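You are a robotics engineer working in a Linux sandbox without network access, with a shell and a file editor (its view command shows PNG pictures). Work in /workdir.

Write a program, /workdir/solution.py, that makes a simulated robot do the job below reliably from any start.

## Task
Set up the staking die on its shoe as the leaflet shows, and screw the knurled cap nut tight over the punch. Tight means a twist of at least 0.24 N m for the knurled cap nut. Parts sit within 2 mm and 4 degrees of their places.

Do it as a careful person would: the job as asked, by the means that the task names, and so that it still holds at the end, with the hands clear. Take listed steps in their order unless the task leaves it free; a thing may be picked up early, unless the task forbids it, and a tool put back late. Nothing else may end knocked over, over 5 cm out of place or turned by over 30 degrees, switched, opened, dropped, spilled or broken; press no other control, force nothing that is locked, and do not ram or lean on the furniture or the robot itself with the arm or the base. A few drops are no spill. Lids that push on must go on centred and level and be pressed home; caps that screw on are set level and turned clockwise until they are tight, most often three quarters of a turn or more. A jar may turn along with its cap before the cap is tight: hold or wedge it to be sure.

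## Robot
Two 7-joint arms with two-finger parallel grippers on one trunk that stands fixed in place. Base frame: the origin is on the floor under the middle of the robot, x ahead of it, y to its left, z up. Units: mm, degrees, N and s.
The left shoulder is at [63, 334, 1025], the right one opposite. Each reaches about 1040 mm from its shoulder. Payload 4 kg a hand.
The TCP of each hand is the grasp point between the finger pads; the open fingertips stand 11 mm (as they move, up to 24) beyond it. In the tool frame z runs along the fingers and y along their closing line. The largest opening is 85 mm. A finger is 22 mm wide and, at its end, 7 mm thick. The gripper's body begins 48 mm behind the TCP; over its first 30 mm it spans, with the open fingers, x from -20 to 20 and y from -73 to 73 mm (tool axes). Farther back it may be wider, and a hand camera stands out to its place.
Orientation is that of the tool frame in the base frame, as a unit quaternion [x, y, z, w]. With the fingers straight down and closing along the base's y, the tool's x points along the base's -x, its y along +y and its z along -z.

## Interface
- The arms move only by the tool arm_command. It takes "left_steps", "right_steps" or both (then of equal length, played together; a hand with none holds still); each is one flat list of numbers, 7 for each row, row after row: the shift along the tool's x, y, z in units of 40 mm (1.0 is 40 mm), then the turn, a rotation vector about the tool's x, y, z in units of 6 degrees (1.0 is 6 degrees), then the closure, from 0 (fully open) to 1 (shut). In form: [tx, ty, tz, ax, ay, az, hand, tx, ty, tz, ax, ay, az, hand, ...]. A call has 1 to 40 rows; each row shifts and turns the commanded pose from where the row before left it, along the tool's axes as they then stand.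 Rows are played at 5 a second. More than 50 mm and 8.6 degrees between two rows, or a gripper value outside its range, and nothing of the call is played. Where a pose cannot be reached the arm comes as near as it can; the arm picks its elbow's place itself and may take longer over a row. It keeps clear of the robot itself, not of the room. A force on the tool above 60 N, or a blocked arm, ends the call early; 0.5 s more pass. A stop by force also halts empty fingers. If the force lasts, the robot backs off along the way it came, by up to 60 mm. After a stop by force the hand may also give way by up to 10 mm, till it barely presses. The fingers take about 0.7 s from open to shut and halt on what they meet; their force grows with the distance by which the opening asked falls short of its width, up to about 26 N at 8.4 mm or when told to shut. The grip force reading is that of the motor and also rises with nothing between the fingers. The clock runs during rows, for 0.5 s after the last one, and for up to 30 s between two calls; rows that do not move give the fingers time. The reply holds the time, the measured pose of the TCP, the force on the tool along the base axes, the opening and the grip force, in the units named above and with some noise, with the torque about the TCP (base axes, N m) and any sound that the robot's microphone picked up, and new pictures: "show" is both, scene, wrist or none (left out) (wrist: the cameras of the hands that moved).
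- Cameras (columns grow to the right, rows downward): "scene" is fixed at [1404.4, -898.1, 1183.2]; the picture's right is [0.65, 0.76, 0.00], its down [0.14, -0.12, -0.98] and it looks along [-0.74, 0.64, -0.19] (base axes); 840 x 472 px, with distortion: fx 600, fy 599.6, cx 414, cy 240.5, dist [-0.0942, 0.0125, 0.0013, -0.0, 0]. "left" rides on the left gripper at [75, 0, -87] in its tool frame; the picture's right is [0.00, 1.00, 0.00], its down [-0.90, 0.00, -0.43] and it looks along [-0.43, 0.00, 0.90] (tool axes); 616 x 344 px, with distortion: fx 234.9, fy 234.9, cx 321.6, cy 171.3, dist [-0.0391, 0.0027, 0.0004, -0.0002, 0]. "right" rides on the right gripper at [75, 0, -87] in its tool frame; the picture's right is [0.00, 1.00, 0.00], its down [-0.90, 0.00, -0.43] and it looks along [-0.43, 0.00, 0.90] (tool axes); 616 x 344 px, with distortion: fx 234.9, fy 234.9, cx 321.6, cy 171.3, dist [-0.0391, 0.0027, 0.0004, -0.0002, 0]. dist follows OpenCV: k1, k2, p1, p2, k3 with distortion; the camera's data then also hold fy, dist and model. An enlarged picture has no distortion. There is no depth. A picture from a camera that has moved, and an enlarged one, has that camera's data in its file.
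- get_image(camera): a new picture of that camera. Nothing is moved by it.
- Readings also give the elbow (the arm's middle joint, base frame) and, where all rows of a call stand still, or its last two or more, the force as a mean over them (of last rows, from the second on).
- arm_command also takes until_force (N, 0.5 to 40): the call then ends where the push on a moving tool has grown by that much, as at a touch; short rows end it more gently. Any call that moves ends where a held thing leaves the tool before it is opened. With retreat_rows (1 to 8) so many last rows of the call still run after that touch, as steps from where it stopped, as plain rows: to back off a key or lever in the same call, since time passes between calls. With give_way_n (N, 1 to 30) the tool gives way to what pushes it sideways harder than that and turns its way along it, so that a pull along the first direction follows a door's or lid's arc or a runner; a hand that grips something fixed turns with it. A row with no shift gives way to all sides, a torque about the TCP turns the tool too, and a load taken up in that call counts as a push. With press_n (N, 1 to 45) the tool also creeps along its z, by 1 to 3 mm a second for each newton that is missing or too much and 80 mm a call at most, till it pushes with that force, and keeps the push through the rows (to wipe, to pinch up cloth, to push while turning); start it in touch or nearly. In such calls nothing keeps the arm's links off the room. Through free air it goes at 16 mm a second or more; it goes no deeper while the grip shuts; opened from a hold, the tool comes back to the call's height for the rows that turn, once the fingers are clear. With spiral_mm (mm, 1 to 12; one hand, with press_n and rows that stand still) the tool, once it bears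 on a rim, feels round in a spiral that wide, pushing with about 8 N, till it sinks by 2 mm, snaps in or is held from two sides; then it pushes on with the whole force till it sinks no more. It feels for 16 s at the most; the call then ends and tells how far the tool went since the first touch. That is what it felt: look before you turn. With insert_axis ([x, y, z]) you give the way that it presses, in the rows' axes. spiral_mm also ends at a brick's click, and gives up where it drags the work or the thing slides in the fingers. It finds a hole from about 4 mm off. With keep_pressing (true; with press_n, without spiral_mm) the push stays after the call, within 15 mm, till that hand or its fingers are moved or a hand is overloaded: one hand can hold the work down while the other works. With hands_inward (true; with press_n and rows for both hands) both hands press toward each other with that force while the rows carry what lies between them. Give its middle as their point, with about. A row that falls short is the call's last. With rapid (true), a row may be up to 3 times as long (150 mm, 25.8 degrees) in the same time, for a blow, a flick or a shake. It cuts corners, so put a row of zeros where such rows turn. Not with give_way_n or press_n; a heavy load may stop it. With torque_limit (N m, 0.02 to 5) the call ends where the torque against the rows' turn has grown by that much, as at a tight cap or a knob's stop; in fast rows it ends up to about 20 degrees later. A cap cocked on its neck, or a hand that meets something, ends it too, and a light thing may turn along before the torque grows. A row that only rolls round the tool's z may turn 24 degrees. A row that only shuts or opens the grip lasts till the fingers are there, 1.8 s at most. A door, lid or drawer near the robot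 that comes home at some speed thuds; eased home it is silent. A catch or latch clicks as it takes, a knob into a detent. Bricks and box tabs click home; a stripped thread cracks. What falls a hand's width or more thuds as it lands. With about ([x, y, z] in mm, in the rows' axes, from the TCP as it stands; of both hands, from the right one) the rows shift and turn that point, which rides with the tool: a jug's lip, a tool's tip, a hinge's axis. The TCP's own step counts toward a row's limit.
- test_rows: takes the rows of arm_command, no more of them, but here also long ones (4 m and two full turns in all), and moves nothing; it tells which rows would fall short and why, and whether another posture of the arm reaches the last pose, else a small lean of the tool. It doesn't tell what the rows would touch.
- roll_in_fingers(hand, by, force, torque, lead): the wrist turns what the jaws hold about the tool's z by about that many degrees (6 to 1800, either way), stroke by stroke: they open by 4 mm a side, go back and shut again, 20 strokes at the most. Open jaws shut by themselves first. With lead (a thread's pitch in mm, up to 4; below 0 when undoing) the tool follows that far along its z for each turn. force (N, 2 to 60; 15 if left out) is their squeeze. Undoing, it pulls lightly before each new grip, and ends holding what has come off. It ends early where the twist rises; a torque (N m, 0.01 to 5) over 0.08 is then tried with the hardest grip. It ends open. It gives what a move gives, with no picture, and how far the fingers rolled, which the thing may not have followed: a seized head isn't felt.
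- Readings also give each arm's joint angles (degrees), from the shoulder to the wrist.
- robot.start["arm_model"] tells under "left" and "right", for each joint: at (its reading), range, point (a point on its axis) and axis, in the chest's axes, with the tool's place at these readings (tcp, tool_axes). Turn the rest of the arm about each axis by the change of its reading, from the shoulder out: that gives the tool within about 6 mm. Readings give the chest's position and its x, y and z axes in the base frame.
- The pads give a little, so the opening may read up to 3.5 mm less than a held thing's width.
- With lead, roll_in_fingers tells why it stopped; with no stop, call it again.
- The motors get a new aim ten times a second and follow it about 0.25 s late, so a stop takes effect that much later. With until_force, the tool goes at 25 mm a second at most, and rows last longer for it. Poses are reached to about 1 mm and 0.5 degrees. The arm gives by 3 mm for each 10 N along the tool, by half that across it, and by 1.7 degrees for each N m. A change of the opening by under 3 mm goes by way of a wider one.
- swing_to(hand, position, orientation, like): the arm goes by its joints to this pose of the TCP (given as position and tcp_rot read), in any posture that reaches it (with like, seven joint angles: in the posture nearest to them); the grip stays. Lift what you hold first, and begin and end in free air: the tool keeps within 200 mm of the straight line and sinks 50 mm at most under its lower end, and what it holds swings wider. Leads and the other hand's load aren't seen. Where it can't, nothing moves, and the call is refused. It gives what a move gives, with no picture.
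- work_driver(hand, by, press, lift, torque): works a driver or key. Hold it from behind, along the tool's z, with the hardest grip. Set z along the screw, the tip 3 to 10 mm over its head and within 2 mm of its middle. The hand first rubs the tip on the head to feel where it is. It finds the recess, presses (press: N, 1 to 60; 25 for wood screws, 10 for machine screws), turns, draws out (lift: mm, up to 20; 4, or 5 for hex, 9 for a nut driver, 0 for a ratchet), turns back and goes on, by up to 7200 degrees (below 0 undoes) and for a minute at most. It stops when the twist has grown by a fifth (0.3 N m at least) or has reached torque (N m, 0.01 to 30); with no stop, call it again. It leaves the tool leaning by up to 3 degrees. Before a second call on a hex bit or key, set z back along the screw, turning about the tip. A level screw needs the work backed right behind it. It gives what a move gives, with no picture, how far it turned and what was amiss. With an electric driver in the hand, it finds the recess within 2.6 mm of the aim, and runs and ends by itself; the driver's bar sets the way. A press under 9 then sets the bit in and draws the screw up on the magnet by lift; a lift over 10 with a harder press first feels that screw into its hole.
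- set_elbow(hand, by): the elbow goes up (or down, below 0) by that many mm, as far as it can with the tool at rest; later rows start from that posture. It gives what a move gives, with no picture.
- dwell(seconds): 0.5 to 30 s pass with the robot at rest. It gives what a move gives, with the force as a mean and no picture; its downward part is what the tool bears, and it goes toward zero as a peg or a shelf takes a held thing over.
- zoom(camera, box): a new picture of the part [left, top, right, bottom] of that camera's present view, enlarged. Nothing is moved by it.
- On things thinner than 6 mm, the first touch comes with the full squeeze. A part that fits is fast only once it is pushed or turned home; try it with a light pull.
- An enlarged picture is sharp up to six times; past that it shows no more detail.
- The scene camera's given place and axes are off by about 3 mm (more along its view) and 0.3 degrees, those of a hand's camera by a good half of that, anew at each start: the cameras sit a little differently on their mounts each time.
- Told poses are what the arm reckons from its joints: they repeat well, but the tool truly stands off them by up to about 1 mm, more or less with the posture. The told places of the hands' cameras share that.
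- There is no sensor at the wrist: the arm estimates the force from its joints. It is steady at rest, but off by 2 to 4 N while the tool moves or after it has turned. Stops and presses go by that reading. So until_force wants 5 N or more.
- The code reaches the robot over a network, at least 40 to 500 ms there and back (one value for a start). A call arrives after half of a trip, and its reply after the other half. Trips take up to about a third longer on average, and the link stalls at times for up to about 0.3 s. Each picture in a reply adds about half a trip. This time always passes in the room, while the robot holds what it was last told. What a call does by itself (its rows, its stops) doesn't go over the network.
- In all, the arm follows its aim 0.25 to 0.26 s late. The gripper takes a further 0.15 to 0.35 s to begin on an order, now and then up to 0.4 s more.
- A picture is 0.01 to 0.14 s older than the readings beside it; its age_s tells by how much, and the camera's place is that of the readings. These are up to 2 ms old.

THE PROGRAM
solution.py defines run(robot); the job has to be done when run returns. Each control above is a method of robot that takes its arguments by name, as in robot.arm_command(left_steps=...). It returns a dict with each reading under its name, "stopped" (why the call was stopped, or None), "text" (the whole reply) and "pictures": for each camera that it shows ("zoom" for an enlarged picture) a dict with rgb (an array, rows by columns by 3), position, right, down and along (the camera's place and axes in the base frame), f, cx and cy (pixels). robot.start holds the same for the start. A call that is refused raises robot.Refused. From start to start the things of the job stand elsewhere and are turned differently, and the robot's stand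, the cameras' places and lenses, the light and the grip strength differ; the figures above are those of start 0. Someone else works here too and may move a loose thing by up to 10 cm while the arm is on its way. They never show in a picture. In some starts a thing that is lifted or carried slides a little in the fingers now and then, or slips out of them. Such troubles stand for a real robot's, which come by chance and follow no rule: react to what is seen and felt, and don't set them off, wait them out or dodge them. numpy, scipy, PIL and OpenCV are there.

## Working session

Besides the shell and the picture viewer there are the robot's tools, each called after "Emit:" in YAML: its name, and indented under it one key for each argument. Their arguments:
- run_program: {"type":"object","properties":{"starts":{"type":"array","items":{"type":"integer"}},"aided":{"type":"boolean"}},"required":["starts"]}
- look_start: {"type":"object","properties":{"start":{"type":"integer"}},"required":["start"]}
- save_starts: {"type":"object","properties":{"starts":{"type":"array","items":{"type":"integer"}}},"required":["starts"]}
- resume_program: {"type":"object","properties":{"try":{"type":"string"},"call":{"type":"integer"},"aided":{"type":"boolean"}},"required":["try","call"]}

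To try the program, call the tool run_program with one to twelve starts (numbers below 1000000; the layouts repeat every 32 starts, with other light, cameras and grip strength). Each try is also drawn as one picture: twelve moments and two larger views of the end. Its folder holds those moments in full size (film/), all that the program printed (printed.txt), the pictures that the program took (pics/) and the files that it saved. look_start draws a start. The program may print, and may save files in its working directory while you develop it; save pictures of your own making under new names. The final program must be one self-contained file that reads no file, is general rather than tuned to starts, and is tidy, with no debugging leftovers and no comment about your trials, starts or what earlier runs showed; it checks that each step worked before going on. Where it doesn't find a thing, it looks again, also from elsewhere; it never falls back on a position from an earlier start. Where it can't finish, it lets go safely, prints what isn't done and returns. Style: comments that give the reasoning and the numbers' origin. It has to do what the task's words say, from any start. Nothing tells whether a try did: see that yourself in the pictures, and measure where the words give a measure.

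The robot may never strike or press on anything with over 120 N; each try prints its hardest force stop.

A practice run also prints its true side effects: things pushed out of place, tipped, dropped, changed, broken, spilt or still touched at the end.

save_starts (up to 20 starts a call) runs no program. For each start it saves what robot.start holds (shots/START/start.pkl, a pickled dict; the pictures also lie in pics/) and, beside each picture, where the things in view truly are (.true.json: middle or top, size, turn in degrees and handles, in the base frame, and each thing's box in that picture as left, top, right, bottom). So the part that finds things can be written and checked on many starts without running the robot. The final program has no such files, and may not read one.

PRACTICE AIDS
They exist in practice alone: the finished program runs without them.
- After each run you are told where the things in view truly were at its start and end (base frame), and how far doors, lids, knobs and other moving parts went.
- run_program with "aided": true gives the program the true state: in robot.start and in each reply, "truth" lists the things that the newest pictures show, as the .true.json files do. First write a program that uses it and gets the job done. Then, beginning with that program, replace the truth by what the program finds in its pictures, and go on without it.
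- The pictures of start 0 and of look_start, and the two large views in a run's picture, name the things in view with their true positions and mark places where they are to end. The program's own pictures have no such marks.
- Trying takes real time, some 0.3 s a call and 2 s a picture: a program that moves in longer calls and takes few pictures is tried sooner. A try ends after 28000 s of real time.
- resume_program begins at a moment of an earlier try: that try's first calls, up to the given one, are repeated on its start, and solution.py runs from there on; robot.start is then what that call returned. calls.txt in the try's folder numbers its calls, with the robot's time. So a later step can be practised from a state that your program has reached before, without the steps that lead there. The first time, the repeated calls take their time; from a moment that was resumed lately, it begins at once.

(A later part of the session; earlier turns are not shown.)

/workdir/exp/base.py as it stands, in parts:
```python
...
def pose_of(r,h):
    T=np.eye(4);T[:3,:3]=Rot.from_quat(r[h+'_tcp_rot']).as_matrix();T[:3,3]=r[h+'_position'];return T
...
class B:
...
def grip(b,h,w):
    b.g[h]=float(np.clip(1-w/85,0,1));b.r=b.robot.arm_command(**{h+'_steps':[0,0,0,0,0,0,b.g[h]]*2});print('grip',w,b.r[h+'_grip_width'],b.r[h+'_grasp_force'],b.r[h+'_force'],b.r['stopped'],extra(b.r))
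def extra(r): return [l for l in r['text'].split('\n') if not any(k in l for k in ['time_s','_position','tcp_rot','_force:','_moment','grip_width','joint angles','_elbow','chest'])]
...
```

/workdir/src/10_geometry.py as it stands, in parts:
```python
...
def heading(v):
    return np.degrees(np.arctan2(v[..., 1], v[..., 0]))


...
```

Emit:
run_program:
  starts: [97,129,161,193]
  aided: true

```text
start 97: the program ran to its end; ended at 247 s after 153 calls; force stops 0; side effects: die cap is still touched; picture: runs/009_start97/film.png
truly, at the start (base frame, mm): brass anvil bush middle [511.0, -72.0, 752.0], turned 142.0 degrees; orange nest plate middle [342.0, -50.0, 762.0], turned 103.0 degrees; punch plate middle [399.0, 138.0, 764.0], turned 15.0 degrees; black staking punch middle [578.0, -36.0, 747.0], turned -57.0 degrees; red stop collar middle [576.0, 158.0, 760.0], turned 49.0 degrees; red stop collar middle [604.0, -102.0, 760.0], turned -126.0 degrees; knurled cap nut middle [460.0, -129.0, 752.0], turned -11.0 degrees; leaflet middle [549.0, 330.0, 873.0], turned 6.0 degrees
truly, at the end (base frame, mm): brass anvil bush middle [515.0, 55.0, 760.0], turned 142.0 degrees; orange nest plate middle [515.0, 55.0, 768.0], turned -180.0 degrees; punch plate middle [515.0, 55.0, 814.0], turned 0.0 degrees; black staking punch middle [515.0, 55.0, 807.0], turned 142.0 degrees; red stop collar middle [577.0, 55.0, 780.0], turned 139.0 degrees; red stop collar middle [453.0, 55.0, 780.0], turned -126.0 degrees; knurled cap nut middle [515.0, 55.0, 835.0], turned 180.0 degrees; leaflet middle [549.0, 330.0, 873.0], turned 6.0 degrees; scorched impeller middle [878.0, -15.0, 756.0], turned 0.0 degrees
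 85.2
right_grasp_force: 0.0
right_joint angles: [-26.2, 0.2, -3.7, 96.4, 0.1, 83.1, -67.2]
right_elbow: [59.1, -334.8, 1445.9]
left joints allow a turn about the tool's z of: [360.0, -70.0]
chest position: [0.1, 0.0, 1024.8]
chest axes: [[1.0, 0.0, 0.0], [0.0, 1.0, 0.0], [0.0, 0.0, 1.0]]
stopped in row 19 (left hand): the force on the tool changed by as much as was asked; the commanded pose now lies on the row's line, as far along as the tool got
[([515.0, 55.0, 836.0], 90.0, 0, {'foot_top_z': [824.0, 849.0]})]
zoom [410 280 550 390] (475, 840, 3) 2553.3 136.2 -168.3 4.26 times; it has an f, cx an real 1.1
[514.8, 55.0, 853.9] [-0.4, 1.7, 4.9] [0.03, 0.03, -0.08] -123.9 ["left joints allow a turn about the tool's z of: [340.0, -100.0]"]
[([515.0, 55.0, 836.0], 60.0, 0, {'foot_top_z': [824.0, 849.0]})]
[514.6, 55.0, 853.8] [-2.6, 1.3, 4.6] [0.16, -0.3, -0.08] -98.7 ["left joints allow a turn about the tool's z of: [310.0, -130.0]"]
[([515.0, 55.0, 836.0], 30.0, 0, {'foot_top_z': [824.0, 849.0]})]
[514.6, 54.7, 853.6] [-1.5, -2.0, 2.9] [0.67, -0.18, -0.12] -73.5 ["left joints allow a turn about the tool's z of: [280.0, -160.0]"]
[([515.0, 55.0, 836.0], 0.0, 0, {'foot_top_z': [824.0, 849.0]})]
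[514.5, 55.1, 853.4] [-1.1, 0.8, 2.2] [0.49, -0.27, -0.18] -47.6 ["left joints allow a turn about the tool's z of: [250.0, -190.0]"]
[([515.0, 55.0, 836.0], -30.0, 0, {'foot_top_z': [823.0, 848.0]})]
[514.3, 55.7, 853.4] [-1.0, 0.3, 4.5] [0.49, -0.29, -0.13] -21.9 ["left joints allow a turn about the tool's z of: [220.0, -220.0]"]
[([515.0, 55.0, 836.0], -60.0, 0, {'foot_top_z': [823.0, 848.0]})]
[514.5, 55.7, 853.3] [-2.6, 0.6, 5.0] [0.42, -0.28, -0.14] 3.8 ["left joints allow a turn about the tool's z of: [190.0, -250.0]"]
[([515.0, 55.0, 836.0], -90.0, 0, {'foot_top_z': [823.0, 848.0]})]
[514.7, 55.8, 853.2] [-1.5, 0.7, 3.9] [0.12, 0.0, -0.05] 30.1 ["left joints allow a turn about the tool's z of: [160.0, -280.0]"]
[([515.0, 55.0, 836.0], -120.0, 0, {'foot_top_z': [823.0, 848.0]})]
[515.1, 55.5, 852.9] [0.3, -0.4, 2.9] [0.24, 0.03, 0.01] 56.9 ["left joints allow a turn about the tool's z of: [130.0, -310.0]"]
[([515.0, 55.0, 835.0], -150.0, 0, {'foot_top_z': [823.0, 848.0]})]
[515.3, 55.3, 852.8] [-0.3, 1.4, 3.2] [-0.18, 0.06, 0.06] 83.8 ["left joints allow a turn about the tool's z of: [100.0, -340.0]"]
[([515.0, 55.0, 835.0], 180.0, 0, {'foot_top_z': [823.0, 848.0]})]
zoom [410 280 550 390] (475, 840, 3) 2553.3 136.2 -168.3 4.26 times; it has an f, cx an real 0.9

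start 129: the program ran to its end; ended at 243 s after 153 calls; force stops 0; side effects: die cap is still touched; picture: runs/009_start129/film.png
truly, at the start (base frame, mm): brass anvil bush middle [511.0, -72.0, 752.0], turned 142.0 degrees; orange nest plate middle [342.0, -50.0, 762.0], turned 103.0 degrees; punch plate middle [399.0, 138.0, 764.0], turned 15.0 degrees; black staking punch middle [578.0, -36.0, 747.0], turned -57.0 degrees; red stop collar middle [576.0, 158.0, 760.0], turned 49.0 degrees; red stop collar middle [604.0, -102.0, 760.0], turned -126.0 degrees; knurled cap nut middle [460.0, -129.0, 752.0], turned -11.0 degrees; leaflet middle [549.0, 330.0, 873.0], turned 6.0 degrees
truly, at the end (base frame, mm): brass anvil bush middle [515.0, 55.0, 760.0], turned 142.0 degrees; orange nest plate middle [515.0, 55.0, 768.0], turned 180.0 degrees; punch plate middle [515.0, 55.0, 814.0], turned 0.0 degrees; black staking punch middle [515.0, 55.0, 807.0], turned 150.0 degrees; red stop collar middle [577.0, 55.0, 780.0], turned 139.0 degrees; red stop collar middle [453.0, 55.0, 780.0], turned -125.0 degrees; knurled cap nut middle [515.0, 55.0, 835.0], turned -180.0 degrees; leaflet middle [549.0, 330.0, 873.0], turned 6.0 degrees; scorched impeller middle [878.0, -15.0, 756.0], turned 0.0 degrees
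85.3
right_grasp_force: 0.2
right_joint angles: [-16.7, 0.2, 6.1, 96.4, -0.1, 83.6, -66.9]
right_elbow: [60.1, -336.0, 1446.1]
left joints allow a turn about the tool's z of: [360.0, -70.0]
chest position: [-0.1, 0.1, 1024.7]
chest axes: [[1.0, 0.0, 0.0], [0.0, 1.0, 0.0], [0.0, 0.0, 1.0]]
stopped in row 19 (left hand): the force on the tool changed by as much as was asked; the commanded pose now lies on the row's line, as far along as the tool got
[([515.0, 55.0, 836.0], 90.0, 0, {'foot_top_z': [824.0, 849.0]})]
zoom [410 280 550 390] (475, 840, 3) 2553.3 136.2 -168.3 4.26 times; it has an f, cx an real 1.2
[514.9, 54.6, 855.0] [-0.4, -1.4, 5.8] [0.16, -0.16, -0.01] -123.5 ["left joints allow a turn about the tool's z of: [340.0, -100.0]"]
[([515.0, 55.0, 836.0], 60.0, 0, {'foot_top_z': [824.0, 849.0]})]
[514.9, 54.4, 854.7] [0.3, 0.6, 4.6] [-0.05, -0.12, 0.11] -97.9 ["left joints allow a turn about the tool's z of: [310.0, -130.0]"]
[([515.0, 55.0, 836.0], 30.0, 0, {'foot_top_z': [824.0, 849.0]})]
[514.8, 54.5, 854.6] [-0.6, -1.1, 2.6] [0.11, -0.12, 0.01] -72.6 ["left joints allow a turn about the tool's z of: [280.0, -160.0]"]
[([515.0, 55.0, 836.0], 0.0, 0, {'foot_top_z': [824.0, 849.0]})]
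[514.9, 54.9, 854.5] [0.1, -0.3, 4.6] [-0.05, -0.24, 0.11] -47.3 ["left joints allow a turn about the tool's z of: [250.0, -190.0]"]
[([515.0, 55.0, 836.0], -29.0, 0, {'foot_top_z': [823.0, 848.0]})]
[514.8, 55.2, 854.4] [1.5, 0.9, 4.3] [-0.04, 0.06, 0.03] -21.4 ["left joints allow a turn about the tool's z of: [220.0, -220.0]"]
[([515.0, 55.0, 836.0], -60.0, 0, {'foot_top_z': [823.0, 848.0]})]
[515.1, 55.5, 854.3] [0.0, 0.6, 3.1] [0.27, -0.41, 0.03] 4.3 ["left joints allow a turn about the tool's z of: [190.0, -250.0]"]
[([515.0, 55.0, 836.0], -89.0, 0, {'foot_top_z': [823.0, 848.0]})]
[515.4, 55.7, 854.2] [-0.9, 0.7, 3.5] [0.18, -0.32, 0.03] 30.5 ["left joints allow a turn about the tool's z of: [160.0, -280.0]"]
[([515.0, 55.0, 836.0], -119.0, 0, {'foot_top_z': [823.0, 848.0]})]
[515.8, 55.6, 854.0] [-0.6, 1.8, 3.7] [-0.08, -0.07, 0.07] 57.0 ["left joints allow a turn about the tool's z of: [130.0, -310.0]"]
[([515.0, 55.0, 835.0], -149.0, 0, {'foot_top_z': [823.0, 848.0]})]
[515.9, 55.7, 853.7] [-0.5, 1.2, 3.4] [0.19, -0.36, 0.2] 84.0 ["left joints allow a turn about the tool's z of: [100.0, -340.0]"]
[([515.0, 55.0, 835.0], -180.0, 0, {'foot_top_z': [823.0, 848.0]})]
zoom [410 280 550 390] (475, 840, 3) 2553.3 136.2 -168.3 4.26 times; it has an f, cx an real 1.1

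start 161: the program ran to its end; ended at 271 s after 153 calls; force stops 0; side effects: die cap is still touched; picture: runs/009_start161/film.png
truly, at the start (base frame, mm): brass anvil bush middle [511.0, -73.0, 752.0], turned 142.0 degrees; orange nest plate middle [342.0, -50.0, 762.0], turned 103.0 degrees; punch plate middle [399.0, 137.0, 764.0], turned 15.0 degrees; black staking punch middle [578.0, -36.0, 747.0], turned -57.0 degrees; red stop collar middle [576.0, 158.0, 760.0], turned 49.0 degrees; red stop collar middle [604.0, -102.0, 760.0], turned -126.0 degrees; knurled cap nut middle [460.0, -129.0, 752.0], turned -11.0 degrees; leaflet middle [549.0, 330.0, 873.0], turned 6.0 degrees
truly, at the end (base frame, mm): brass anvil bush middle [515.0, 55.0, 760.0], turned 143.0 degrees; orange nest plate middle [515.0, 55.0, 768.0], turned -180.0 degrees; punch plate middle [515.0, 55.0, 811.0], turned 0.0 degrees; black staking punch middle [515.0, 56.0, 805.0], turned 153.0 degrees; red stop collar middle [614.0, 203.0, 760.0], turned 50.0 degrees; red stop collar middle [453.0, 55.0, 780.0], turned -127.0 degrees; knurled cap nut middle [516.0, 55.0, 833.0], turned -178.0 degrees; leaflet middle [549.0, 330.0, 873.0], turned 6.0 degrees; scorched impeller middle [878.0, -15.0, 756.0], turned 0.0 degrees
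 85.1
right_grasp_force: 0.1
right_joint angles: [-23.8, 0.4, -1.0, 96.2, 0.0, 83.5, -67.0]
right_elbow: [59.9, -336.0, 1445.8]
left joints allow a turn about the tool's z of: [360.0, -70.0]
chest position: [0.0, 0.2, 1024.6]
chest axes: [[1.0, 0.0, 0.0], [0.0, 1.0, 0.0], [0.0, 0.0, 1.0]]
stopped in row 19 (left hand): the force on the tool changed by as much as was asked; the commanded pose now lies on the row's line, as far along as the tool got
[([516.0, 54.0, 834.0], 92.0, 3, {'foot_top_z': [820.0, 848.0]})]
zoom [410 280 550 390] (475, 840, 3) 2553.3 136.2 -168.3 4.26 times; it has an f, cx an real 1.1
[516.9, 53.4, 851.7] [0.0, -0.7, 3.3] [-0.22, 0.03, 0.3] -123.7 ["left joints allow a turn about the tool's z of: [340.0, -100.0]"]
[([516.0, 54.0, 834.0], 62.0, 4, {'foot_top_z': [820.0, 848.0]})]
[517.1, 54.7, 851.6] [0.3, -2.5, 2.3] [0.3, -0.03, 0.34] -98.6 ["left joints allow a turn about the tool's z of: [310.0, -130.0]"]
[([516.0, 55.0, 834.0], 31.0, 3, {'foot_top_z': [820.0, 847.0]})]
[517.2, 54.5, 851.3] [-0.6, -0.3, 2.8] [-0.34, -0.32, 0.31] -73.4 ["left joints allow a turn about the tool's z of: [280.0, -160.0]"]
[([516.0, 55.0, 834.0], 1.0, 3, {'foot_top_z': [820.0, 847.0]})]
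[517.0, 54.1, 850.8] [-1.9, -0.5, 4.2] [-0.1, -0.28, 0.31] -47.9 ["left joints allow a turn about the tool's z of: [250.0, -190.0]"]
[([516.0, 55.0, 833.0], -28.0, 3, {'foot_top_z': [820.0, 847.0]})]
[517.1, 53.3, 850.7] [-0.2, -1.2, 6.0] [-0.2, -0.25, 0.05] -22.4 ["left joints allow a turn about the tool's z of: [220.0, -220.0]"]
[([516.0, 54.0, 833.0], -58.0, 3, {'foot_top_z': [819.0, 847.0]})]
[517.1, 53.0, 850.5] [0.2, -2.9, 4.1] [-0.11, -0.06, 0.14] 4.2 ["left joints allow a turn about the tool's z of: [190.0, -250.0]"]
[([516.0, 54.0, 833.0], -87.0, 4, {'foot_top_z': [819.0, 847.0]})]
[516.9, 53.2, 849.8] [1.8, -2.5, 4.7] [-0.05, 0.39, 0.16] 30.5 ["left joints allow a turn about the tool's z of: [160.0, -280.0]"]
[([516.0, 54.0, 833.0], -117.0, 4, {'foot_top_z': [819.0, 847.0]})]
[516.5, 54.3, 849.7] [-0.4, 0.1, 3.0] [0.01, -0.31, 0.09] 56.6 ["left joints allow a turn about the tool's z of: [130.0, -310.0]"]
[([516.0, 55.0, 833.0], -148.0, 3, {'foot_top_z': [819.0, 847.0]})]
[516.4, 54.3, 849.4] [2.1, 0.7, 3.9] [-0.08, 0.16, 0.07] 83.4 ["left joints allow a turn about the tool's z of: [100.0, -340.0]"]
[([516.0, 55.0, 833.0], -178.0, 3, {'foot_top_z': [819.0, 846.0]})]
zoom [410 280 550 390] (475, 840, 3) 2553.3 136.2 -168.3 4.26 times; it has an f, cx an real 1.2

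start 193: the program ran to its end; ended at 255 s after 153 calls; force stops 0; side effects: die cap is still touched; picture: runs/009_start193/film.png
truly, at the start (base frame, mm): brass anvil bush middle [511.0, -72.0, 752.0], turned 142.0 degrees; orange nest plate middle [342.0, -50.0, 762.0], turned 103.0 degrees; punch plate middle [399.0, 138.0, 764.0], turned 15.0 degrees; black staking punch middle [578.0, -36.0, 747.0], turned -57.0 degrees; red stop collar middle [576.0, 158.0, 760.0], turned 49.0 degrees; red stop collar middle [604.0, -102.0, 760.0], turned -126.0 degrees; knurled cap nut middle [460.0, -129.0, 752.0], turned -11.0 degrees; leaflet middle [549.0, 330.0, 873.0], turned 6.0 degrees
truly, at the end (base frame, mm): brass anvil bush middle [515.0, 55.0, 760.0], turned 144.0 degrees; orange nest plate middle [515.0, 55.0, 768.0], turned 180.0 degrees; punch plate middle [515.0, 55.0, 814.0], turned 0.0 degrees; black staking punch middle [515.0, 55.0, 808.0], turned 151.0 degrees; red stop collar middle [577.0, 55.0, 780.0], turned 138.0 degrees; red stop collar middle [453.0, 55.0, 780.0], turned -126.0 degrees; knurled cap nut middle [515.0, 55.0, 835.0], turned -179.0 degrees; leaflet middle [549.0, 330.0, 873.0], turned 6.0 degrees; scorched impeller middle [878.0, -15.0, 756.0], turned 0.0 degrees
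_width: 85.2
right_grasp_force: 0.0
right_joint angles: [-21.9, 0.3, 0.8, 96.3, 0.0, 83.5, -67.4]
right_elbow: [60.0, -335.9, 1446.0]
left joints allow a turn about the tool's z of: [360.0, -70.0]
chest position: [0.1, 0.2, 1024.9]
chest axes: [[1.0, 0.0, 0.0], [0.0, 1.0, 0.0], [0.0, 0.0, 1.0]]
stopped in row 19 (left hand): the force on the tool changed by as much as was asked; the commanded pose now lies on the row's line, as far along as the tool got
[([515.0, 55.0, 836.0], 89.0, 0, {'foot_top_z': [824.0, 849.0]})]
zoom [410 280 550 390] (475, 840, 3) 2553.3 136.2 -168.3 4.26 times; it has an f, cx an real 1.2
[515.2, 54.5, 854.5] [0.3, 4.1, 3.8] [-0.13, 0.22, 0.15] -124.1 ["left joints allow a turn about the tool's z of: [340.0, -100.0]"]
[([515.0, 55.0, 836.0], 59.0, 0, {'foot_top_z': [824.0, 849.0]})]
[515.1, 54.5, 854.3] [-1.6, 4.6, 5.0] [0.01, -0.04, -0.04] -98.5 ["left joints allow a turn about the tool's z of: [310.0, -130.0]"]
[([515.0, 55.0, 836.0], 29.0, 0, {'foot_top_z': [824.0, 849.0]})]
[514.8, 54.9, 854.4] [-0.7, 3.2, 3.1] [0.23, 0.07, 0.13] -73.2 ["left joints allow a turn about the tool's z of: [280.0, -160.0]"]
[([515.0, 55.0, 836.0], 0.0, 0, {'foot_top_z': [824.0, 849.0]})]
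[514.8, 55.2, 854.2] [0.1, 1.6, 3.9] [0.35, 0.16, 0.06] -47.8 ["left joints allow a turn about the tool's z of: [250.0, -190.0]"]
[([515.0, 55.0, 836.0], -30.0, 0, {'foot_top_z': [823.0, 849.0]})]
[515.0, 55.7, 854.0] [-1.3, 2.4, 3.6] [0.26, 0.14, 0.01] -21.9 ["left joints allow a turn about the tool's z of: [220.0, -220.0]"]
[([515.0, 55.0, 836.0], -60.0, 0, {'foot_top_z': [823.0, 848.0]})]
[515.3, 55.8, 853.9] [-1.5, 1.9, 4.9] [0.36, -0.07, -0.06] 4.2 ["left joints allow a turn about the tool's z of: [190.0, -250.0]"]
[([515.0, 55.0, 836.0], -90.0, 0, {'foot_top_z': [823.0, 848.0]})]
[515.6, 55.4, 853.6] [0.3, 4.9, 3.4] [0.0, 0.15, 0.11] 30.2 ["left joints allow a turn about the tool's z of: [160.0, -280.0]"]
[([515.0, 55.0, 836.0], -119.0, 0, {'foot_top_z': [823.0, 848.0]})]
[515.9, 55.3, 853.4] [-0.9, 7.7, 4.5] [-0.21, -0.01, 0.03] 56.7 ["left joints allow a turn about the tool's z of: [130.0, -310.0]"]
[([515.0, 55.0, 835.0], -149.0, 0, {'foot_top_z': [823.0, 848.0]})]
[515.9, 55.0, 853.2] [-0.7, 8.2, 5.3] [-0.41, -0.03, 0.13] 83.7 ["left joints allow a turn about the tool's z of: [100.0, -340.0]"]
[([515.0, 55.0, 835.0], -179.0, 0, {'foot_top_z': [823.0, 848.0]})]
zoom [410 280 550 390] (475, 840, 3) 2553.3 136.2 -168.3 4.26 times; it has an f, cx an real 1.1
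```

```bash
cd /workdir; cat src/10_geometry.py src/50_kinematics.py exp/base.py - > solution.py <<'E'
def run(robot):
    b=B(robot);h='left';b.g[h]=1
    def st():
        r=robot.get_image(camera='scene');t=[t for t in r['truth'] if 'knurled' in t['name']][0]
        print(b.r['left_position'][2],b.r['left_force'],b.r['left_moment'],round(float(heading(pose_of(b.r,h)[:3,0]))),b.r['stopped'],t['centre'],t['yaw'],[e for e in extra(b.r) if 'allow' not in e and 'mean f' not in e and 'stopped' not in e])
    for s in range(4):
        grip(b,h,50);b.r=robot.arm_command(left_steps=[0,0,0,0,0,-3,b.g[h]]*10);grip(b,h,0)
        for i in range(6):
            b.r=robot.arm_command(left_steps=[0,0,0.025/40,0,0,1,1]*5,torque_limit=0.3);st()
            if b.r['stopped']:break
        if b.r['stopped']:break
    for i in range(10):
        b.r=robot.arm_command(left_steps=[0,0,0,0,0,.25,1]*2+[0,0,0,0,0,0,1]*3);st()
    grip(b,h,50);st()
E
```

```text
(no output)
```

Emit:
resume_program:
  try: "runs/009_start97"
  call: 151
  aided: true

```text
start 97: the program ran to its end; ended at 336 s after 82 calls; force stops 0; side effects: none; picture: runs/010_start97/film.png
truly, at the start (base frame, mm): brass anvil bush middle [511.0, -72.0, 752.0], turned 142.0 degrees; orange nest plate middle [342.0, -50.0, 762.0], turned 103.0 degrees; punch plate middle [399.0, 138.0, 764.0], turned 15.0 degrees; black staking punch middle [578.0, -36.0, 747.0], turned -57.0 degrees; red stop collar middle [576.0, 158.0, 760.0], turned 49.0 degrees; red stop collar middle [604.0, -102.0, 760.0], turned -126.0 degrees; knurled cap nut middle [460.0, -129.0, 752.0], turned -11.0 degrees; leaflet middle [549.0, 330.0, 873.0], turned 6.0 degrees
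truly, at the end (base frame, mm): brass anvil bush middle [515.0, 55.0, 760.0], turned 142.0 degrees; orange nest plate middle [515.0, 55.0, 768.0], turned -180.0 degrees; punch plate middle [515.0, 55.0, 814.0], turned 0.0 degrees; black staking punch middle [515.0, 55.0, 807.0], turned 142.0 degrees; red stop collar middle [577.0, 55.0, 780.0], turned 139.0 degrees; red stop collar middle [453.0, 55.0, 780.0], turned -126.0 degrees; knurled cap nut middle [515.0, 55.0, 832.0], turned 150.0 degrees; leaflet middle [549.0, 330.0, 873.0], turned 6.0 degrees; scorched impeller middle [878.0, -15.0, 756.0], turned 0.0 degrees
 allow a turn about the tool's z of: [280.0, -160.0]"]
850.7 [0.1, 1.9, -0.7] [-0.22, 0.03, -0.14] 0 None [515.0, 55.0, 834.0] 150.0 []
850.6 [1.1, -1.0, 0.1] [0.06, 0.12, 0.09] -30 None [515.0, 55.0, 834.0] 120.0 []
850.5 [1.1, 3.0, 1.3] [-0.13, -0.04, 0.11] -60 None [515.0, 55.0, 833.0] 89.0 []
850.2 [1.9, 1.4, 1.0] [0.13, 0.11, 0.06] -90 None [515.0, 55.0, 833.0] 59.0 []
850.1 [0.9, 3.4, -0.9] [-0.33, 0.04, 0.11] -120 None [515.0, 55.0, 833.0] 30.0 []
850.0 [5.3, 0.9, 0.8] [0.12, 0.38, 0.19] -150 None [515.0, 55.0, 833.0] 0.0 []
grip 50 50.0 0.0 [1.1, 0.1, 1.6] None ['left_mean force: [2.11, -0.44, 1.64]', 'right_mean force: [0.71, -1.18, 1.14]', "left joints allow a turn about the tool's z of: [100.0, -340.0]"]
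grip 0 35.6 36.7 [0.9, 0.4, 2.2] None ['left_mean force: [1.28, -0.01, 1.7]', 'right_mean force: [0.11, -0.7, 1.05]', "left joints allow a turn about the tool's z of: [280.0, -160.0]"]
850.2 [1.1, -0.2, -3.7] [0.1, 0.19, 0.05] 0 None [515.0, 55.0, 833.0] -31.0 []
850.1 [-0.3, -0.6, 0.1] [0.19, -0.22, -0.06] -30 None [515.0, 55.0, 833.0] -61.0 []
850.0 [0.5, 2.4, 2.4] [-0.08, 0.02, 0.0] -60 None [515.0, 55.0, 833.0] -90.0 []
850.1 [2.5, 3.2, 0.1] [-0.18, 0.11, 0.13] -90 None [515.0, 55.0, 833.0] -120.0 []
849.9 [3.6, 2.5, 0.5] [-0.12, 0.12, 0.14] -120 None [515.0, 55.0, 832.0] -150.0 []
849.8 [2.2, 1.1, -0.1] [-0.02, -0.42, 0.03] -150 None [515.0, 55.0, 832.0] 180.0 []
849.8 [0.8, 0.9, 0.7] [-0.13, -0.39, -0.02] -153 None [515.0, 55.0, 832.0] 177.0 []
849.8 [2.1, 1.0, 1.9] [-0.2, -0.16, 0.15] -156 None [515.0, 55.0, 832.0] 174.0 []
849.8 [2.1, -0.4, 2.1] [0.11, -0.07, 0.16] -159 None [515.0, 55.0, 832.0] 171.0 []
849.8 [1.5, 1.4, 0.9] [-0.07, -0.3, 0.17] -162 None [515.0, 55.0, 832.0] 168.0 []
849.7 [1.4, 1.9, 1.7] [-0.21, -0.39, 0.25] -165 None [515.0, 55.0, 832.0] 165.0 []
849.7 [1.2, 1.8, 0.5] [-0.21, -0.26, 0.19] -168 None [515.0, 55.0, 832.0] 162.0 []
849.7 [1.7, -0.2, 0.2] [-0.01, -0.24, 0.11] -171 None [515.0, 55.0, 832.0] 159.0 []
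849.7 [0.9, 0.7, 0.9] [0.0, -0.33, 0.12] -174 None [515.0, 55.0, 832.0] 156.0 []
849.7 [0.4, 1.2, 1.7] [-0.11, -0.41, 0.18] -177 None [515.0, 55.0, 832.0] 153.0 []
849.7 [-0.6, 1.6, 1.9] [-0.47, -0.52, 0.11] -180 None [515.0, 55.0, 832.0] 150.0 []
grip 50 50.0 0.2 [-2.7, -1.0, 1.5] None ['left_mean force: [-1.97, 0.09, 0.8]', 'right_mean force: [0.91, -0.1, -0.04]', "left joints allow a turn about the tool's z of: [70.0, -360.0]"]
850.2 [-2.7, -1.0, 1.5] [-0.2, -0.3, 0.24] 180 None [515.0, 55.0, 832.0] 150.0 []
```

```bash
cd /workdir; sed -i 's/for s in range(4):/for s in range(9):/; s/^def run(robot):/def extra(r): return [l for l in r["text"].split("\\n") if not any(k in l for k in ["time_s","_position","tcp_rot","force:","_moment","grip_width","joint","_elbow","chest"])]\ndef run(robot):/' solution.py; tail -3 runs/010_start97/calls.txt
```

```text
231 334.9 s get_image
232 336.3 s arm_command
233 336.4 s get_image
```

Emit:
resume_program:
  try: "runs/010_start97"
  call: 233
  aided: true

```text
start 97: the program ran to its end; ended at 400 s after 61 calls; force stops 0; side effects: none; picture: runs/011_start97/film.png
truly, at the start (base frame, mm): brass anvil bush middle [511.0, -72.0, 752.0], turned 142.0 degrees; orange nest plate middle [342.0, -50.0, 762.0], turned 103.0 degrees; punch plate middle [399.0, 138.0, 764.0], turned 15.0 degrees; black staking punch middle [578.0, -36.0, 747.0], turned -57.0 degrees; red stop collar middle [576.0, 158.0, 760.0], turned 49.0 degrees; red stop collar middle [604.0, -102.0, 760.0], turned -126.0 degrees; knurled cap nut middle [460.0, -129.0, 752.0], turned -11.0 degrees; leaflet middle [549.0, 330.0, 873.0], turned 6.0 degrees
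truly, at the end (base frame, mm): brass anvil bush middle [515.0, 55.0, 760.0], turned 142.0 degrees; orange nest plate middle [515.0, 55.0, 768.0], turned -180.0 degrees; punch plate middle [515.0, 55.0, 814.0], turned 0.0 degrees; red stop collar middle [577.0, 55.0, 780.0], turned 139.0 degrees; red stop collar middle [453.0, 55.0, 780.0], turned -126.0 degrees; knurled cap nut middle [515.0, 55.0, 830.0], turned 67.0 degrees; leaflet middle [549.0, 330.0, 873.0], turned 6.0 degrees; scorched impeller middle [878.0, -15.0, 756.0], turned 0.0 degrees
0 0.1 [-2.4, -0.4, 0.8] None []
grip 0 35.6 36.7 [-1.2, -1.5, -2.4] None []
850.3 [-0.8, 0.2, -0.9] [-0.13, -0.05, -0.02] -30 None [515.0, 55.0, 832.0] 119.0 []
850.2 [-0.2, 1.5, 2.5] [0.12, -0.29, 0.05] -60 None [515.0, 55.0, 832.0] 90.0 []
849.8 [2.9, 3.3, 0.1] [0.05, 0.11, 0.05] -90 None [515.0, 55.0, 832.0] 60.0 []
849.7 [2.2, 1.1, -0.2] [0.03, 0.03, 0.17] -120 None [515.0, 55.0, 832.0] 30.0 []
849.8 [4.3, -0.2, 1.7] [0.13, 0.05, 0.04] -150 None [515.0, 55.0, 832.0] 0.0 []
849.6 [2.6, 2.7, 2.2] [-0.56, -0.19, 0.16] 180 None [515.0, 55.0, 831.0] -30.0 []
grip 50 50.0 0.0 [0.7, 2.6, 0.9] None []
grip 0 35.6 36.6 [1.1, 0.4, -2.8] None []
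849.9 [-1.8, 0.4, 1.0] [-0.02, -0.25, 0.08] -30 None [515.0, 55.0, 831.0] -60.0 []
849.9 [3.2, 1.6, -0.3] [-0.08, 0.12, -0.02] -60 None [515.0, 55.0, 831.0] -91.0 []
849.7 [2.0, 0.4, 1.3] [0.17, -0.05, 0.23] -90 None [515.0, 55.0, 831.0] -120.0 []
849.8 [2.3, 1.8, 0.4] [-0.02, 0.18, 0.07] -120 None [515.0, 55.0, 831.0] -150.0 []
849.6 [4.6, 1.4, -0.1] [-0.1, 0.26, 0.09] -150 None [515.0, 55.0, 831.0] 180.0 []
849.5 [3.6, 2.8, 1.9] [-0.12, 0.09, 0.09] 180 None [515.0, 55.0, 831.0] 150.0 []
grip 50 50.0 0.1 [0.3, 1.2, -0.4] None []
grip 0 35.6 36.6 [1.8, 0.4, -2.5] None []
850.2 [-2.0, 1.2, 0.1] [-0.17, -0.26, -0.04] -30 None [515.0, 55.0, 831.0] 120.0 []
850.2 [1.5, 0.3, -1.0] [0.48, 0.06, -0.06] -60 None [515.0, 55.0, 830.0] 90.0 []
850.2 [-0.4, 1.1, 2.0] [-0.06, -0.4, 0.0] -75 stopped in row 4 (left hand): the torque grew by the amount asked; the commanded pose is now the measured one [515.0, 55.0, 830.0] 78.0 []
850.2 [1.2, -0.9, 3.8] [0.02, 0.39, 0.29] -77 None [515.0, 55.0, 830.0] 76.0 []
850.1 [1.3, 2.1, 1.3] [-0.36, -0.03, 0.38] -80 None [515.0, 55.0, 830.0] 74.0 []
850.0 [0.2, 0.9, 3.9] [-0.19, 0.22, 0.3] -83 None [515.0, 55.0, 830.0] 72.0 []
850.0 [1.3, 0.4, 3.9] [-0.15, 0.54, 0.38] -86 None [515.0, 55.0, 830.0] 70.0 []
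850.0 [0.1, 1.4, 3.5] [-0.16, 0.2, 0.38] -89 None [515.0, 55.0, 830.0] 69.0 []
850.0 [-0.1, -0.8, 3.0] [-0.18, 0.24, 0.3] -92 None [515.0, 55.0, 830.0] 68.0 []
849.9 [0.1, 2.7, 2.5] [-0.4, -0.37, 0.3] -95 None [515.0, 55.0, 830.0] 68.0 []
849.9 [0.8, -0.5, 3.1] [-0.19, 0.43, 0.3] -98 None [515.0, 55.0, 830.0] 68.0 []
849.9 [0.2, 2.2, 2.0] [-0.13, -0.28, 0.33] -101 None [515.0, 55.0, 830.0] 68.0 []
849.9 [2.6, 0.7, 3.5] [-0.2, 0.41, 0.4] -104 None [515.0, 55.0, 830.0] 67.0 []
grip 50 50.0 0.0 [-1.3, 0.2, 3.0] None []
849.8 [-1.3, 0.2, 3.0] [-0.04, -0.11, 0.15] -105 None [515.0, 55.0, 830.0] 67.0 []
```

```bash
cd /workdir; for s in 97 129 161 193; do grep "^grip 0" runs/009_start$s/printed.txt | cut -c8-18 | tr '\n' '|'; echo; done; cat src/10_geometry.py src/50_kinematics.py exp/base.py - > solution.py <<'E'
def extra(r): return [l for l in r["text"].split("\n") if not any(k in l for k in ["time_s","_position","tcp_rot","force:","_moment","grip_width","joint","_elbow","chest"])]
def run(robot):
    np.set_printoptions(precision=3,suppress=True)
    b=B(robot);h='left';b.g[h]=1
    def st(tag=''):
        rs=[robot.dwell(seconds=.5) for i in range(6)];b.r=rs[-1]
        t=[t for t in b.r['truth'] if 'knurled' in t['name']][0];m=np.array([r['left_moment'][2] for r in rs])
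        print(tag,b.r['left_position'][2],b.r['left_force'],m.mean().round(3),m.std().round(3),round(float(heading(pose_of(b.r,h)[:3,0])),1),t['centre'][2],t['yaw'],b.r['left_grasp_force'])
    st()
    for i in range(3):
        b.r=robot.roll_in_fingers(hand=h,by=1800,force=15,torque=0.3,lead=1.5);print(extra(b.r),b.r['stopped'],b.r['time_s']);s=b.r['stopped'];st('rolled')
        if s or i==0:break
    print(b.r['text'])
    grip(b,h,0);st('grip')
    for i in range(8):
        b.r=robot.arm_command(left_steps=[0,0,0,0,0,.25,1]*2);st('on')
    for i in range(6):
        b.r=robot.arm_command(left_steps=[0,0,0,0,0,-.5,1]*3);st('back')
    for i in range(18):
        b.r=robot.arm_command(left_steps=[0,0,0,0,0,.25,1]*2);st('on')
    grip(b,h,50);st('open')
E
```

```text
27.6 36.8 [|56.0 36.5 [|28.0 37.1 [|28.0 37.1 [|52.0 36.9 [|18.0 36.7 [|35.6 36.8 [|
27.5 31.7 [|55.9 31.8 [|28.1 31.4 [|28.1 32.0 [|52.1 31.7 [|18.1 32.1 [|35.6 31.6 [|
27.5 29.3 [|56.0 30.1 [|0.0 24.0 [-|28.0 29.2 [|52.0 29.9 [|17.9 30.0 [|35.5 29.9 [|
27.5 38.9 [|55.9 38.8 [|28.1 39.2 [|28.1 39.1 [|52.0 38.1 [|18.0 39.0 [|35.5 38.4 [|
```

Emit:
resume_program:
  try: "runs/009_start129"
  call: 152
  aided: true

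```text
start 129: the program ran to its end; ended at 567 s after 251 calls; force stops 0; side effects: none; picture: runs/012_start129/film.png
truly, at the start (base frame, mm): brass anvil bush middle [511.0, -72.0, 752.0], turned 142.0 degrees; orange nest plate middle [342.0, -50.0, 762.0], turned 103.0 degrees; punch plate middle [399.0, 138.0, 764.0], turned 15.0 degrees; black staking punch middle [578.0, -36.0, 747.0], turned -57.0 degrees; red stop collar middle [576.0, 158.0, 760.0], turned 49.0 degrees; red stop collar middle [604.0, -102.0, 760.0], turned -126.0 degrees; knurled cap nut middle [460.0, -129.0, 752.0], turned -11.0 degrees; leaflet middle [549.0, 330.0, 873.0], turned 6.0 degrees
truly, at the end (base frame, mm): brass anvil bush middle [515.0, 55.0, 760.0], turned 142.0 degrees; orange nest plate middle [515.0, 55.0, 768.0], turned 180.0 degrees; punch plate middle [515.0, 55.0, 814.0], turned 0.0 degrees; black staking punch middle [515.0, 55.0, 807.0], turned 150.0 degrees; red stop collar middle [577.0, 55.0, 780.0], turned 139.0 degrees; red stop collar middle [453.0, 55.0, 780.0], turned -125.0 degrees; knurled cap nut middle [515.0, 55.0, 832.0], turned 79.0 degrees; leaflet middle [549.0, 330.0, 873.0], turned 6.0 degrees; scorched impeller middle [878.0, -15.0, 756.0], turned 0.0 degrees
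6, 1.7]
right_mean force: [-1.9, 0.65, 1.66]
right_moment: [0.29, -0.15, 0.23]
right_grip_width: 85.3
right_grasp_force: 0.0
right_joint angles: [-16.7, 0.2, 6.1, 96.4, -0.1, 83.6, -66.9]
right_elbow: [59.8, -336.0, 1446.1]
chest position: [-0.1, 0.1, 1024.7]
chest axes: [[1.0, 0.0, 0.0], [0.0, 1.0, 0.0], [0.0, 0.0, 1.0]]
grip 0 35.6 31.8 [-4.8, 0.4, 0.7] None []
grip 851.4 [-4.5, 0.2, 0.6] 0.042 0.017 130.5 832.0 102.0 31.3
on 851.4 [-5.2, -0.9, -2.2] 0.128 0.02 127.2 832.0 99.0 31.7
on 851.3 [-4.8, -1.2, -2.6] 0.178 0.009 124.5 832.0 96.0 31.7
on 851.3 [-5.1, -1.0, -1.9] 0.122 0.018 121.6 832.0 94.0 32.0
on 851.3 [-6.5, -0.2, -3.4] 0.115 0.019 118.5 832.0 91.0 31.2
on 851.3 [-5.8, 0.1, -2.9] 0.138 0.052 115.5 832.0 87.0 32.1
on 851.3 [-5.5, 0.6, -2.8] 0.132 0.024 112.4 832.0 84.0 31.9
on 851.2 [-6.6, 0.3, -2.8] 0.202 0.029 109.5 832.0 81.0 31.6
on 851.2 [-6.4, 2.0, -3.3] 0.142 0.038 106.7 832.0 79.0 32.0
back 851.2 [-6.7, 0.1, -2.7] 0.11 0.039 115.5 832.0 87.0 31.8
back 851.3 [-5.3, 0.1, -1.4] 0.135 0.031 124.2 832.0 96.0 31.8
back 851.3 [-4.8, 0.1, -1.6] 0.067 0.021 133.3 832.0 105.0 31.5
back 851.3 [-4.7, -0.7, -2.0] 0.127 0.02 142.6 832.0 115.0 31.1
back 851.4 [-5.5, 0.4, 1.3] 0.083 0.017 151.5 832.0 124.0 31.9
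back 851.4 [-4.4, 1.5, 0.3] 0.1 0.026 160.3 832.0 132.0 31.8
on 851.4 [-4.6, 0.6, 0.3] 0.158 0.021 157.4 832.0 130.0 31.9
on 851.4 [-3.9, 1.2, -1.3] 0.208 0.02 154.3 832.0 127.0 31.8
on 851.4 [-4.2, 1.6, 1.7] -0.033 0.012 151.5 832.0 124.0 31.6
on 851.3 [-5.0, 0.0, -0.9] 0.077 0.027 148.4 832.0 121.0 31.2
on 851.3 [-4.4, 0.1, -1.3] 0.09 0.01 145.6 832.0 118.0 31.1
on 851.3 [-4.9, 0.8, -1.2] 0.095 0.013 142.5 832.0 115.0 31.0
on 851.3 [-4.5, 0.3, -0.1] 0.08 0.022 139.4 832.0 112.0 31.8
on 851.3 [-4.5, 0.5, 0.0] 0.062 0.011 136.4 832.0 109.0 31.1
on 851.3 [-5.4, 1.2, 0.1] 0.06 0.028 133.7 832.0 106.0 31.1
on 851.3 [-5.3, 1.9, -0.7] -0.018 0.034 130.6 832.0 103.0 31.7
on 851.2 [-5.5, 1.2, -0.8] 0.153 0.018 127.5 832.0 100.0 31.7
on 851.2 [-4.5, 2.2, -0.9] 0.178 0.048 124.2 832.0 97.0 31.3
on 851.3 [-6.1, 1.2, -1.2] 0.077 0.012 121.4 832.0 94.0 31.7
on 851.2 [-5.4, 1.0, -2.1] 0.13 0.01 118.5 832.0 91.0 31.5
on 851.2 [-4.3, 0.7, -1.7] 0.257 0.018 115.6 832.0 88.0 31.6
on 851.2 [-3.8, 2.2, -2.9] 0.172 0.019 112.5 832.0 85.0 31.4
on 851.2 [-4.7, 2.2, -2.5] 0.232 0.024 109.6 832.0 82.0 31.5
on 851.2 [-5.2, 0.9, -2.6] 0.158 0.041 106.5 832.0 79.0 31.7
grip 50 50.0 0.1 [-5.3, 1.0, -2.4] None []
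open 851.2 [-5.6, 0.8, -2.5] 0.13 0.02 106.5 832.0 79.0 0.0
```

```bash
cd /workdir; head -16 runs/012_start129/printed.txt | cut -c1-400
```

```text
 853.8 [-0.2, 1.3, 3.3] 0.185 0.014 -150.3 835.0 -180.0 31.7
['fingers rolled: 800.0', 'strokes: 5'] None 311.0
rolled 851.3 [-4.5, -0.1, -2.0] 0.095 0.016 130.5 832.0 102.0 0.1
time_s: 317.3
left_position: [515.3, 55.7, 851.3]
left_tcp_rot: [0.419, 0.908, 0.004, 0.003]
left_force: [-4.5, -0.1, -2.0]
left_mean force: [-4.57, -0.09, -1.98]
left_moment: [0.11, -0.22, 0.08]
left_grip_width: 54.0
left_grasp_force: 0.1
left_joint angles: [2.9, 53.5, -55.2, 83.6, 46.4, 67.1, 164.0]
left_elbow: [395.0, 320.8, 1278.9]
right_position: [350.1, -449.9, 1100.0]
right_tcp_rot: [0.708, -0.706, -0.001, 0.0]
right_force: [-1.9, 0.6, 1.7]
```

```bash
cd /workdir; cat src/10_geometry.py src/50_kinematics.py exp/base.py - > solution.py <<'E'
def extra(r): return [l for l in r["text"].split("\n") if not any(k in l for k in ["time_s","_position","tcp_rot","force:","_moment","grip_width","joint","_elbow","chest"])]
def run(robot):
    np.set_printoptions(precision=3,suppress=True)
    b=B(robot);h='left';b.g[h]=1;t0=time.time()
    def st(tag=''):
        t=[t for t in b.r['truth'] if 'knurled' in t['name']][0]
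        print(tag,b.r['left_force'],b.r['left_moment'][2],round(float(heading(pose_of(b.r,h)[:3,0])),1),t['centre'][2],t['yaw'],b.r['left_grasp_force'],int(time.time()-t0))
    for i in range(3):
        b.r=robot.roll_in_fingers(hand=h,by=1800,force=15,torque=0.3,lead=1.5);print(extra(b.r),b.r['stopped'],b.r['time_s']);s=b.r['stopped'];st('rolled')
        if s or len(extra(b.r))>2:break
    b.r=robot.arm_command(left_steps=[0,0,0,0,0,-3,.35]*8)
    grip(b,h,0);st('grip')
    for i in range(8):
        b.r=robot.arm_command(left_steps=[0,0,0,0,0,.25,1]*2);st('on')
    for i in range(5):
        b.r=robot.arm_command(left_steps=[0,0,0,0,0,-.5,1]*4);st('back')
    for w in [33,31,29,0]:
      grip(b,h,w)
      for i in range(10 if w==33 else 5):
        b.r=robot.arm_command(left_steps=[0,0,0,0,0,.5,b.g[h]]*2);st('on')
    grip(b,h,50);st('open')
E
```

```text
(no output)
```

Emit:
resume_program:
  try: "runs/009_start129"
  call: 152
  aided: true

```text
start 129: the program ran to its end; ended at 405 s after 47 calls; force stops 0; side effects: none; picture: runs/013_start129/film.png
truly, at the start (base frame, mm): brass anvil bush middle [511.0, -72.0, 752.0], turned 142.0 degrees; orange nest plate middle [342.0, -50.0, 762.0], turned 103.0 degrees; punch plate middle [399.0, 138.0, 764.0], turned 15.0 degrees; black staking punch middle [578.0, -36.0, 747.0], turned -57.0 degrees; red stop collar middle [576.0, 158.0, 760.0], turned 49.0 degrees; red stop collar middle [604.0, -102.0, 760.0], turned -126.0 degrees; knurled cap nut middle [460.0, -129.0, 752.0], turned -11.0 degrees; leaflet middle [549.0, 330.0, 873.0], turned 6.0 degrees
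truly, at the end (base frame, mm): brass anvil bush middle [515.0, 55.0, 760.0], turned 142.0 degrees; orange nest plate middle [515.0, 55.0, 768.0], turned 180.0 degrees; punch plate middle [515.0, 55.0, 814.0], turned 0.0 degrees; red stop collar middle [577.0, 55.0, 780.0], turned 139.0 degrees; red stop collar middle [453.0, 55.0, 780.0], turned -125.0 degrees; knurled cap nut middle [515.0, 55.0, 830.0], turned 70.0 degrees; leaflet middle [549.0, 330.0, 873.0], turned 6.0 degrees; scorched impeller middle [878.0, -15.0, 756.0], turned 0.0 degrees
ngers rolled: 374.0', 'strokes: 5', 'stopped: the twist at the wrist rose to the torque asked for'] the twist at the wrist rose to the torque asked for 356.0
rolled [0.2, -0.8, 0.8] 0.0 -82.3 830.0 73.0 0.0 140
grip 0 35.6 31.3 [1.0, -0.6, 0.5] None []
grip [1.0, -0.6, 0.5] -0.05 61.8 830.0 72.0 31.3 145
on [0.5, -0.7, 0.9] 0.39 59.5 830.0 72.0 31.9 146
on [1.4, 1.0, 0.6] 0.44 56.5 830.0 71.0 31.8 148
on [0.8, -1.2, 1.1] 0.29 53.1 830.0 71.0 31.5 149
on [0.6, -1.0, 0.2] 0.23 50.4 830.0 71.0 31.6 151
on [0.5, -1.9, 1.1] 0.24 47.0 830.0 71.0 31.1 152
on [0.8, -1.2, 2.2] 0.29 44.5 830.0 70.0 31.8 154
on [1.4, 0.1, 2.1] 0.51 41.3 830.0 70.0 31.9 156
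on [1.4, -1.5, 1.2] 0.4 38.4 830.0 70.0 31.9 157
back [-0.3, -1.4, 0.7] -0.24 49.0 830.0 73.0 31.3 159
back [0.8, -1.5, 1.5] -0.02 61.6 830.0 85.0 31.1 162
back [-0.9, -0.6, 1.1] 0.06 73.5 830.0 97.0 31.3 164
back [-1.3, 0.4, 0.1] 0.12 85.7 831.0 109.0 31.7 166
back [0.5, -1.3, 0.1] 0.09 97.5 831.0 121.0 31.4 169
grip 33 35.6 10.8 [0.7, -1.6, -0.1] None []
on [-1.1, -1.0, -1.0] 0.1 91.8 831.0 115.0 11.1 173
on [1.1, 1.0, -0.6] 0.12 85.9 831.0 110.0 11.0 174
on [0.7, -0.7, -0.4] 0.06 79.7 830.0 103.0 11.1 176
on [1.2, 0.0, -0.5] 0.1 73.6 830.0 97.0 10.9 178
on [1.2, -1.9, -0.1] 0.06 67.7 830.0 91.0 10.9 179
on [1.4, -2.5, 0.9] 0.01 62.1 830.0 87.0 11.1 181
on [0.8, -1.4, 0.9] 0.13 56.1 830.0 82.0 10.8 183
on [0.8, -0.5, 1.0] 0.08 50.1 830.0 80.0 11.3 184
on [0.0, 0.0, 2.7] 0.18 44.0 830.0 79.0 12.3 186
on [-0.6, -1.9, 1.1] 0.06 38.1 830.0 79.0 11.6 187
grip 31 35.6 19.2 [-0.6, -1.5, 1.2] None []
on [-0.4, -2.5, 1.4] 0.21 32.3 830.0 79.0 17.5 191
on [3.3, -0.5, 1.9] 0.22 26.2 830.0 76.0 18.4 192
on [2.2, -0.5, 1.2] 0.22 20.0 830.0 76.0 18.6 194
on [2.3, -2.0, 1.9] 0.12 13.9 830.0 76.0 17.9 195
on [0.2, -0.5, 2.4] 0.26 8.4 830.0 76.0 19.1 197
grip 29 35.6 31.3 [0.6, -0.3, 2.6] None []
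on [1.7, -1.1, 2.1] 0.29 2.3 830.0 72.0 31.3 200
on [1.9, -1.0, 0.6] 0.2 -3.8 830.0 72.0 30.8 202
on [1.4, -2.1, 1.5] 0.25 -9.6 830.0 72.0 30.5 204
on [2.2, -1.7, 1.2] 0.44 -15.7 830.0 72.0 30.3 206
on [0.3, -0.6, 1.3] 0.23 -21.8 830.0 71.0 30.5 207
grip 0 35.9 30.1 [0.0, -0.2, 1.4] None []
on [1.5, -1.5, 1.7] 0.35 -27.8 830.0 71.0 30.3 210
on [2.7, -2.1, 1.0] 0.45 -33.6 830.0 71.0 31.2 212
on [1.5, -2.6, 0.8] 0.17 -39.9 830.0 70.0 31.9 213
on [0.6, -0.8, 0.3] 0.21 -45.9 830.0 70.0 30.9 215
on [-0.3, -1.7, 0.0] 0.47 -51.5 830.0 70.0 30.8 217
grip 50 50.0 0.1 [0.0, -0.5, -0.5] None []
open [0.0, -0.5, -0.5] -0.02 -52.0 830.0 70.0 0.1 219
```

```bash
cd /workdir; head -22 runs/013_start129/printed.txt | cut -c1-400
```

```text
['fingers rolled: 800.0', 'strokes: 5'] None 304.7
rolled [-5.4, 0.8, -2.1] 0.12 129.9 832.0 101.0 0.1 85
['fingers rolled: 374.0', 'strokes: 5', 'stopped: the twist at the wrist rose to the torque asked for'] the twist at the wrist rose to the torque asked for 356.0
rolled [0.2, -0.8, 0.8] 0.0 -82.3 830.0 73.0 0.0 140
grip 0 35.6 31.3 [1.0, -0.6, 0.5] None []
grip [1.0, -0.6, 0.5] -0.05 61.8 830.0 72.0 31.3 145
on [0.5, -0.7, 0.9] 0.39 59.5 830.0 72.0 31.9 146
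on [1.4, 1.0, 0.6] 0.44 56.5 830.0 71.0 31.8 148
on [0.8, -1.2, 1.1] 0.29 53.1 830.0 71.0 31.5 149
on [0.6, -1.0, 0.2] 0.23 50.4 830.0 71.0 31.6 151
on [0.5, -1.9, 1.1] 0.24 47.0 830.0 71.0 31.1 152
on [0.8, -1.2, 2.2] 0.29 44.5 830.0 70.0 31.8 154
on [1.4, 0.1, 2.1] 0.51 41.3 830.0 70.0 31.9 156
on [1.4, -1.5, 1.2] 0.4 38.4 830.0 70.0 31.9 157
back [-0.3, -1.4, 0.7] -0.24 49.0 830.0 73.0 31.3 159
back [0.8, -1.5, 1.5] -0.02 61.6 830.0 85.0 31.1 162
back [-0.9, -0.6, 1.1] 0.06 73.5 830.0 97.0 31.3 164
back [-1.3, 0.4, 0.1] 0.12 85.7 831.0 109.0 31.7 166
back [0.5, -1.3, 0.1] 0.09 97.5 831.0 121.0 31.4 169
grip 33 35.6 10.8 [0.7, -1.6, -0.1] None []
on [-1.1, -1.0, -1.0] 0.1 91.8 831.0 115.0 11.1 173
on [1.1, 1.0, -0.6] 0.12 85.9 831.0 110.0 11.0 174
```

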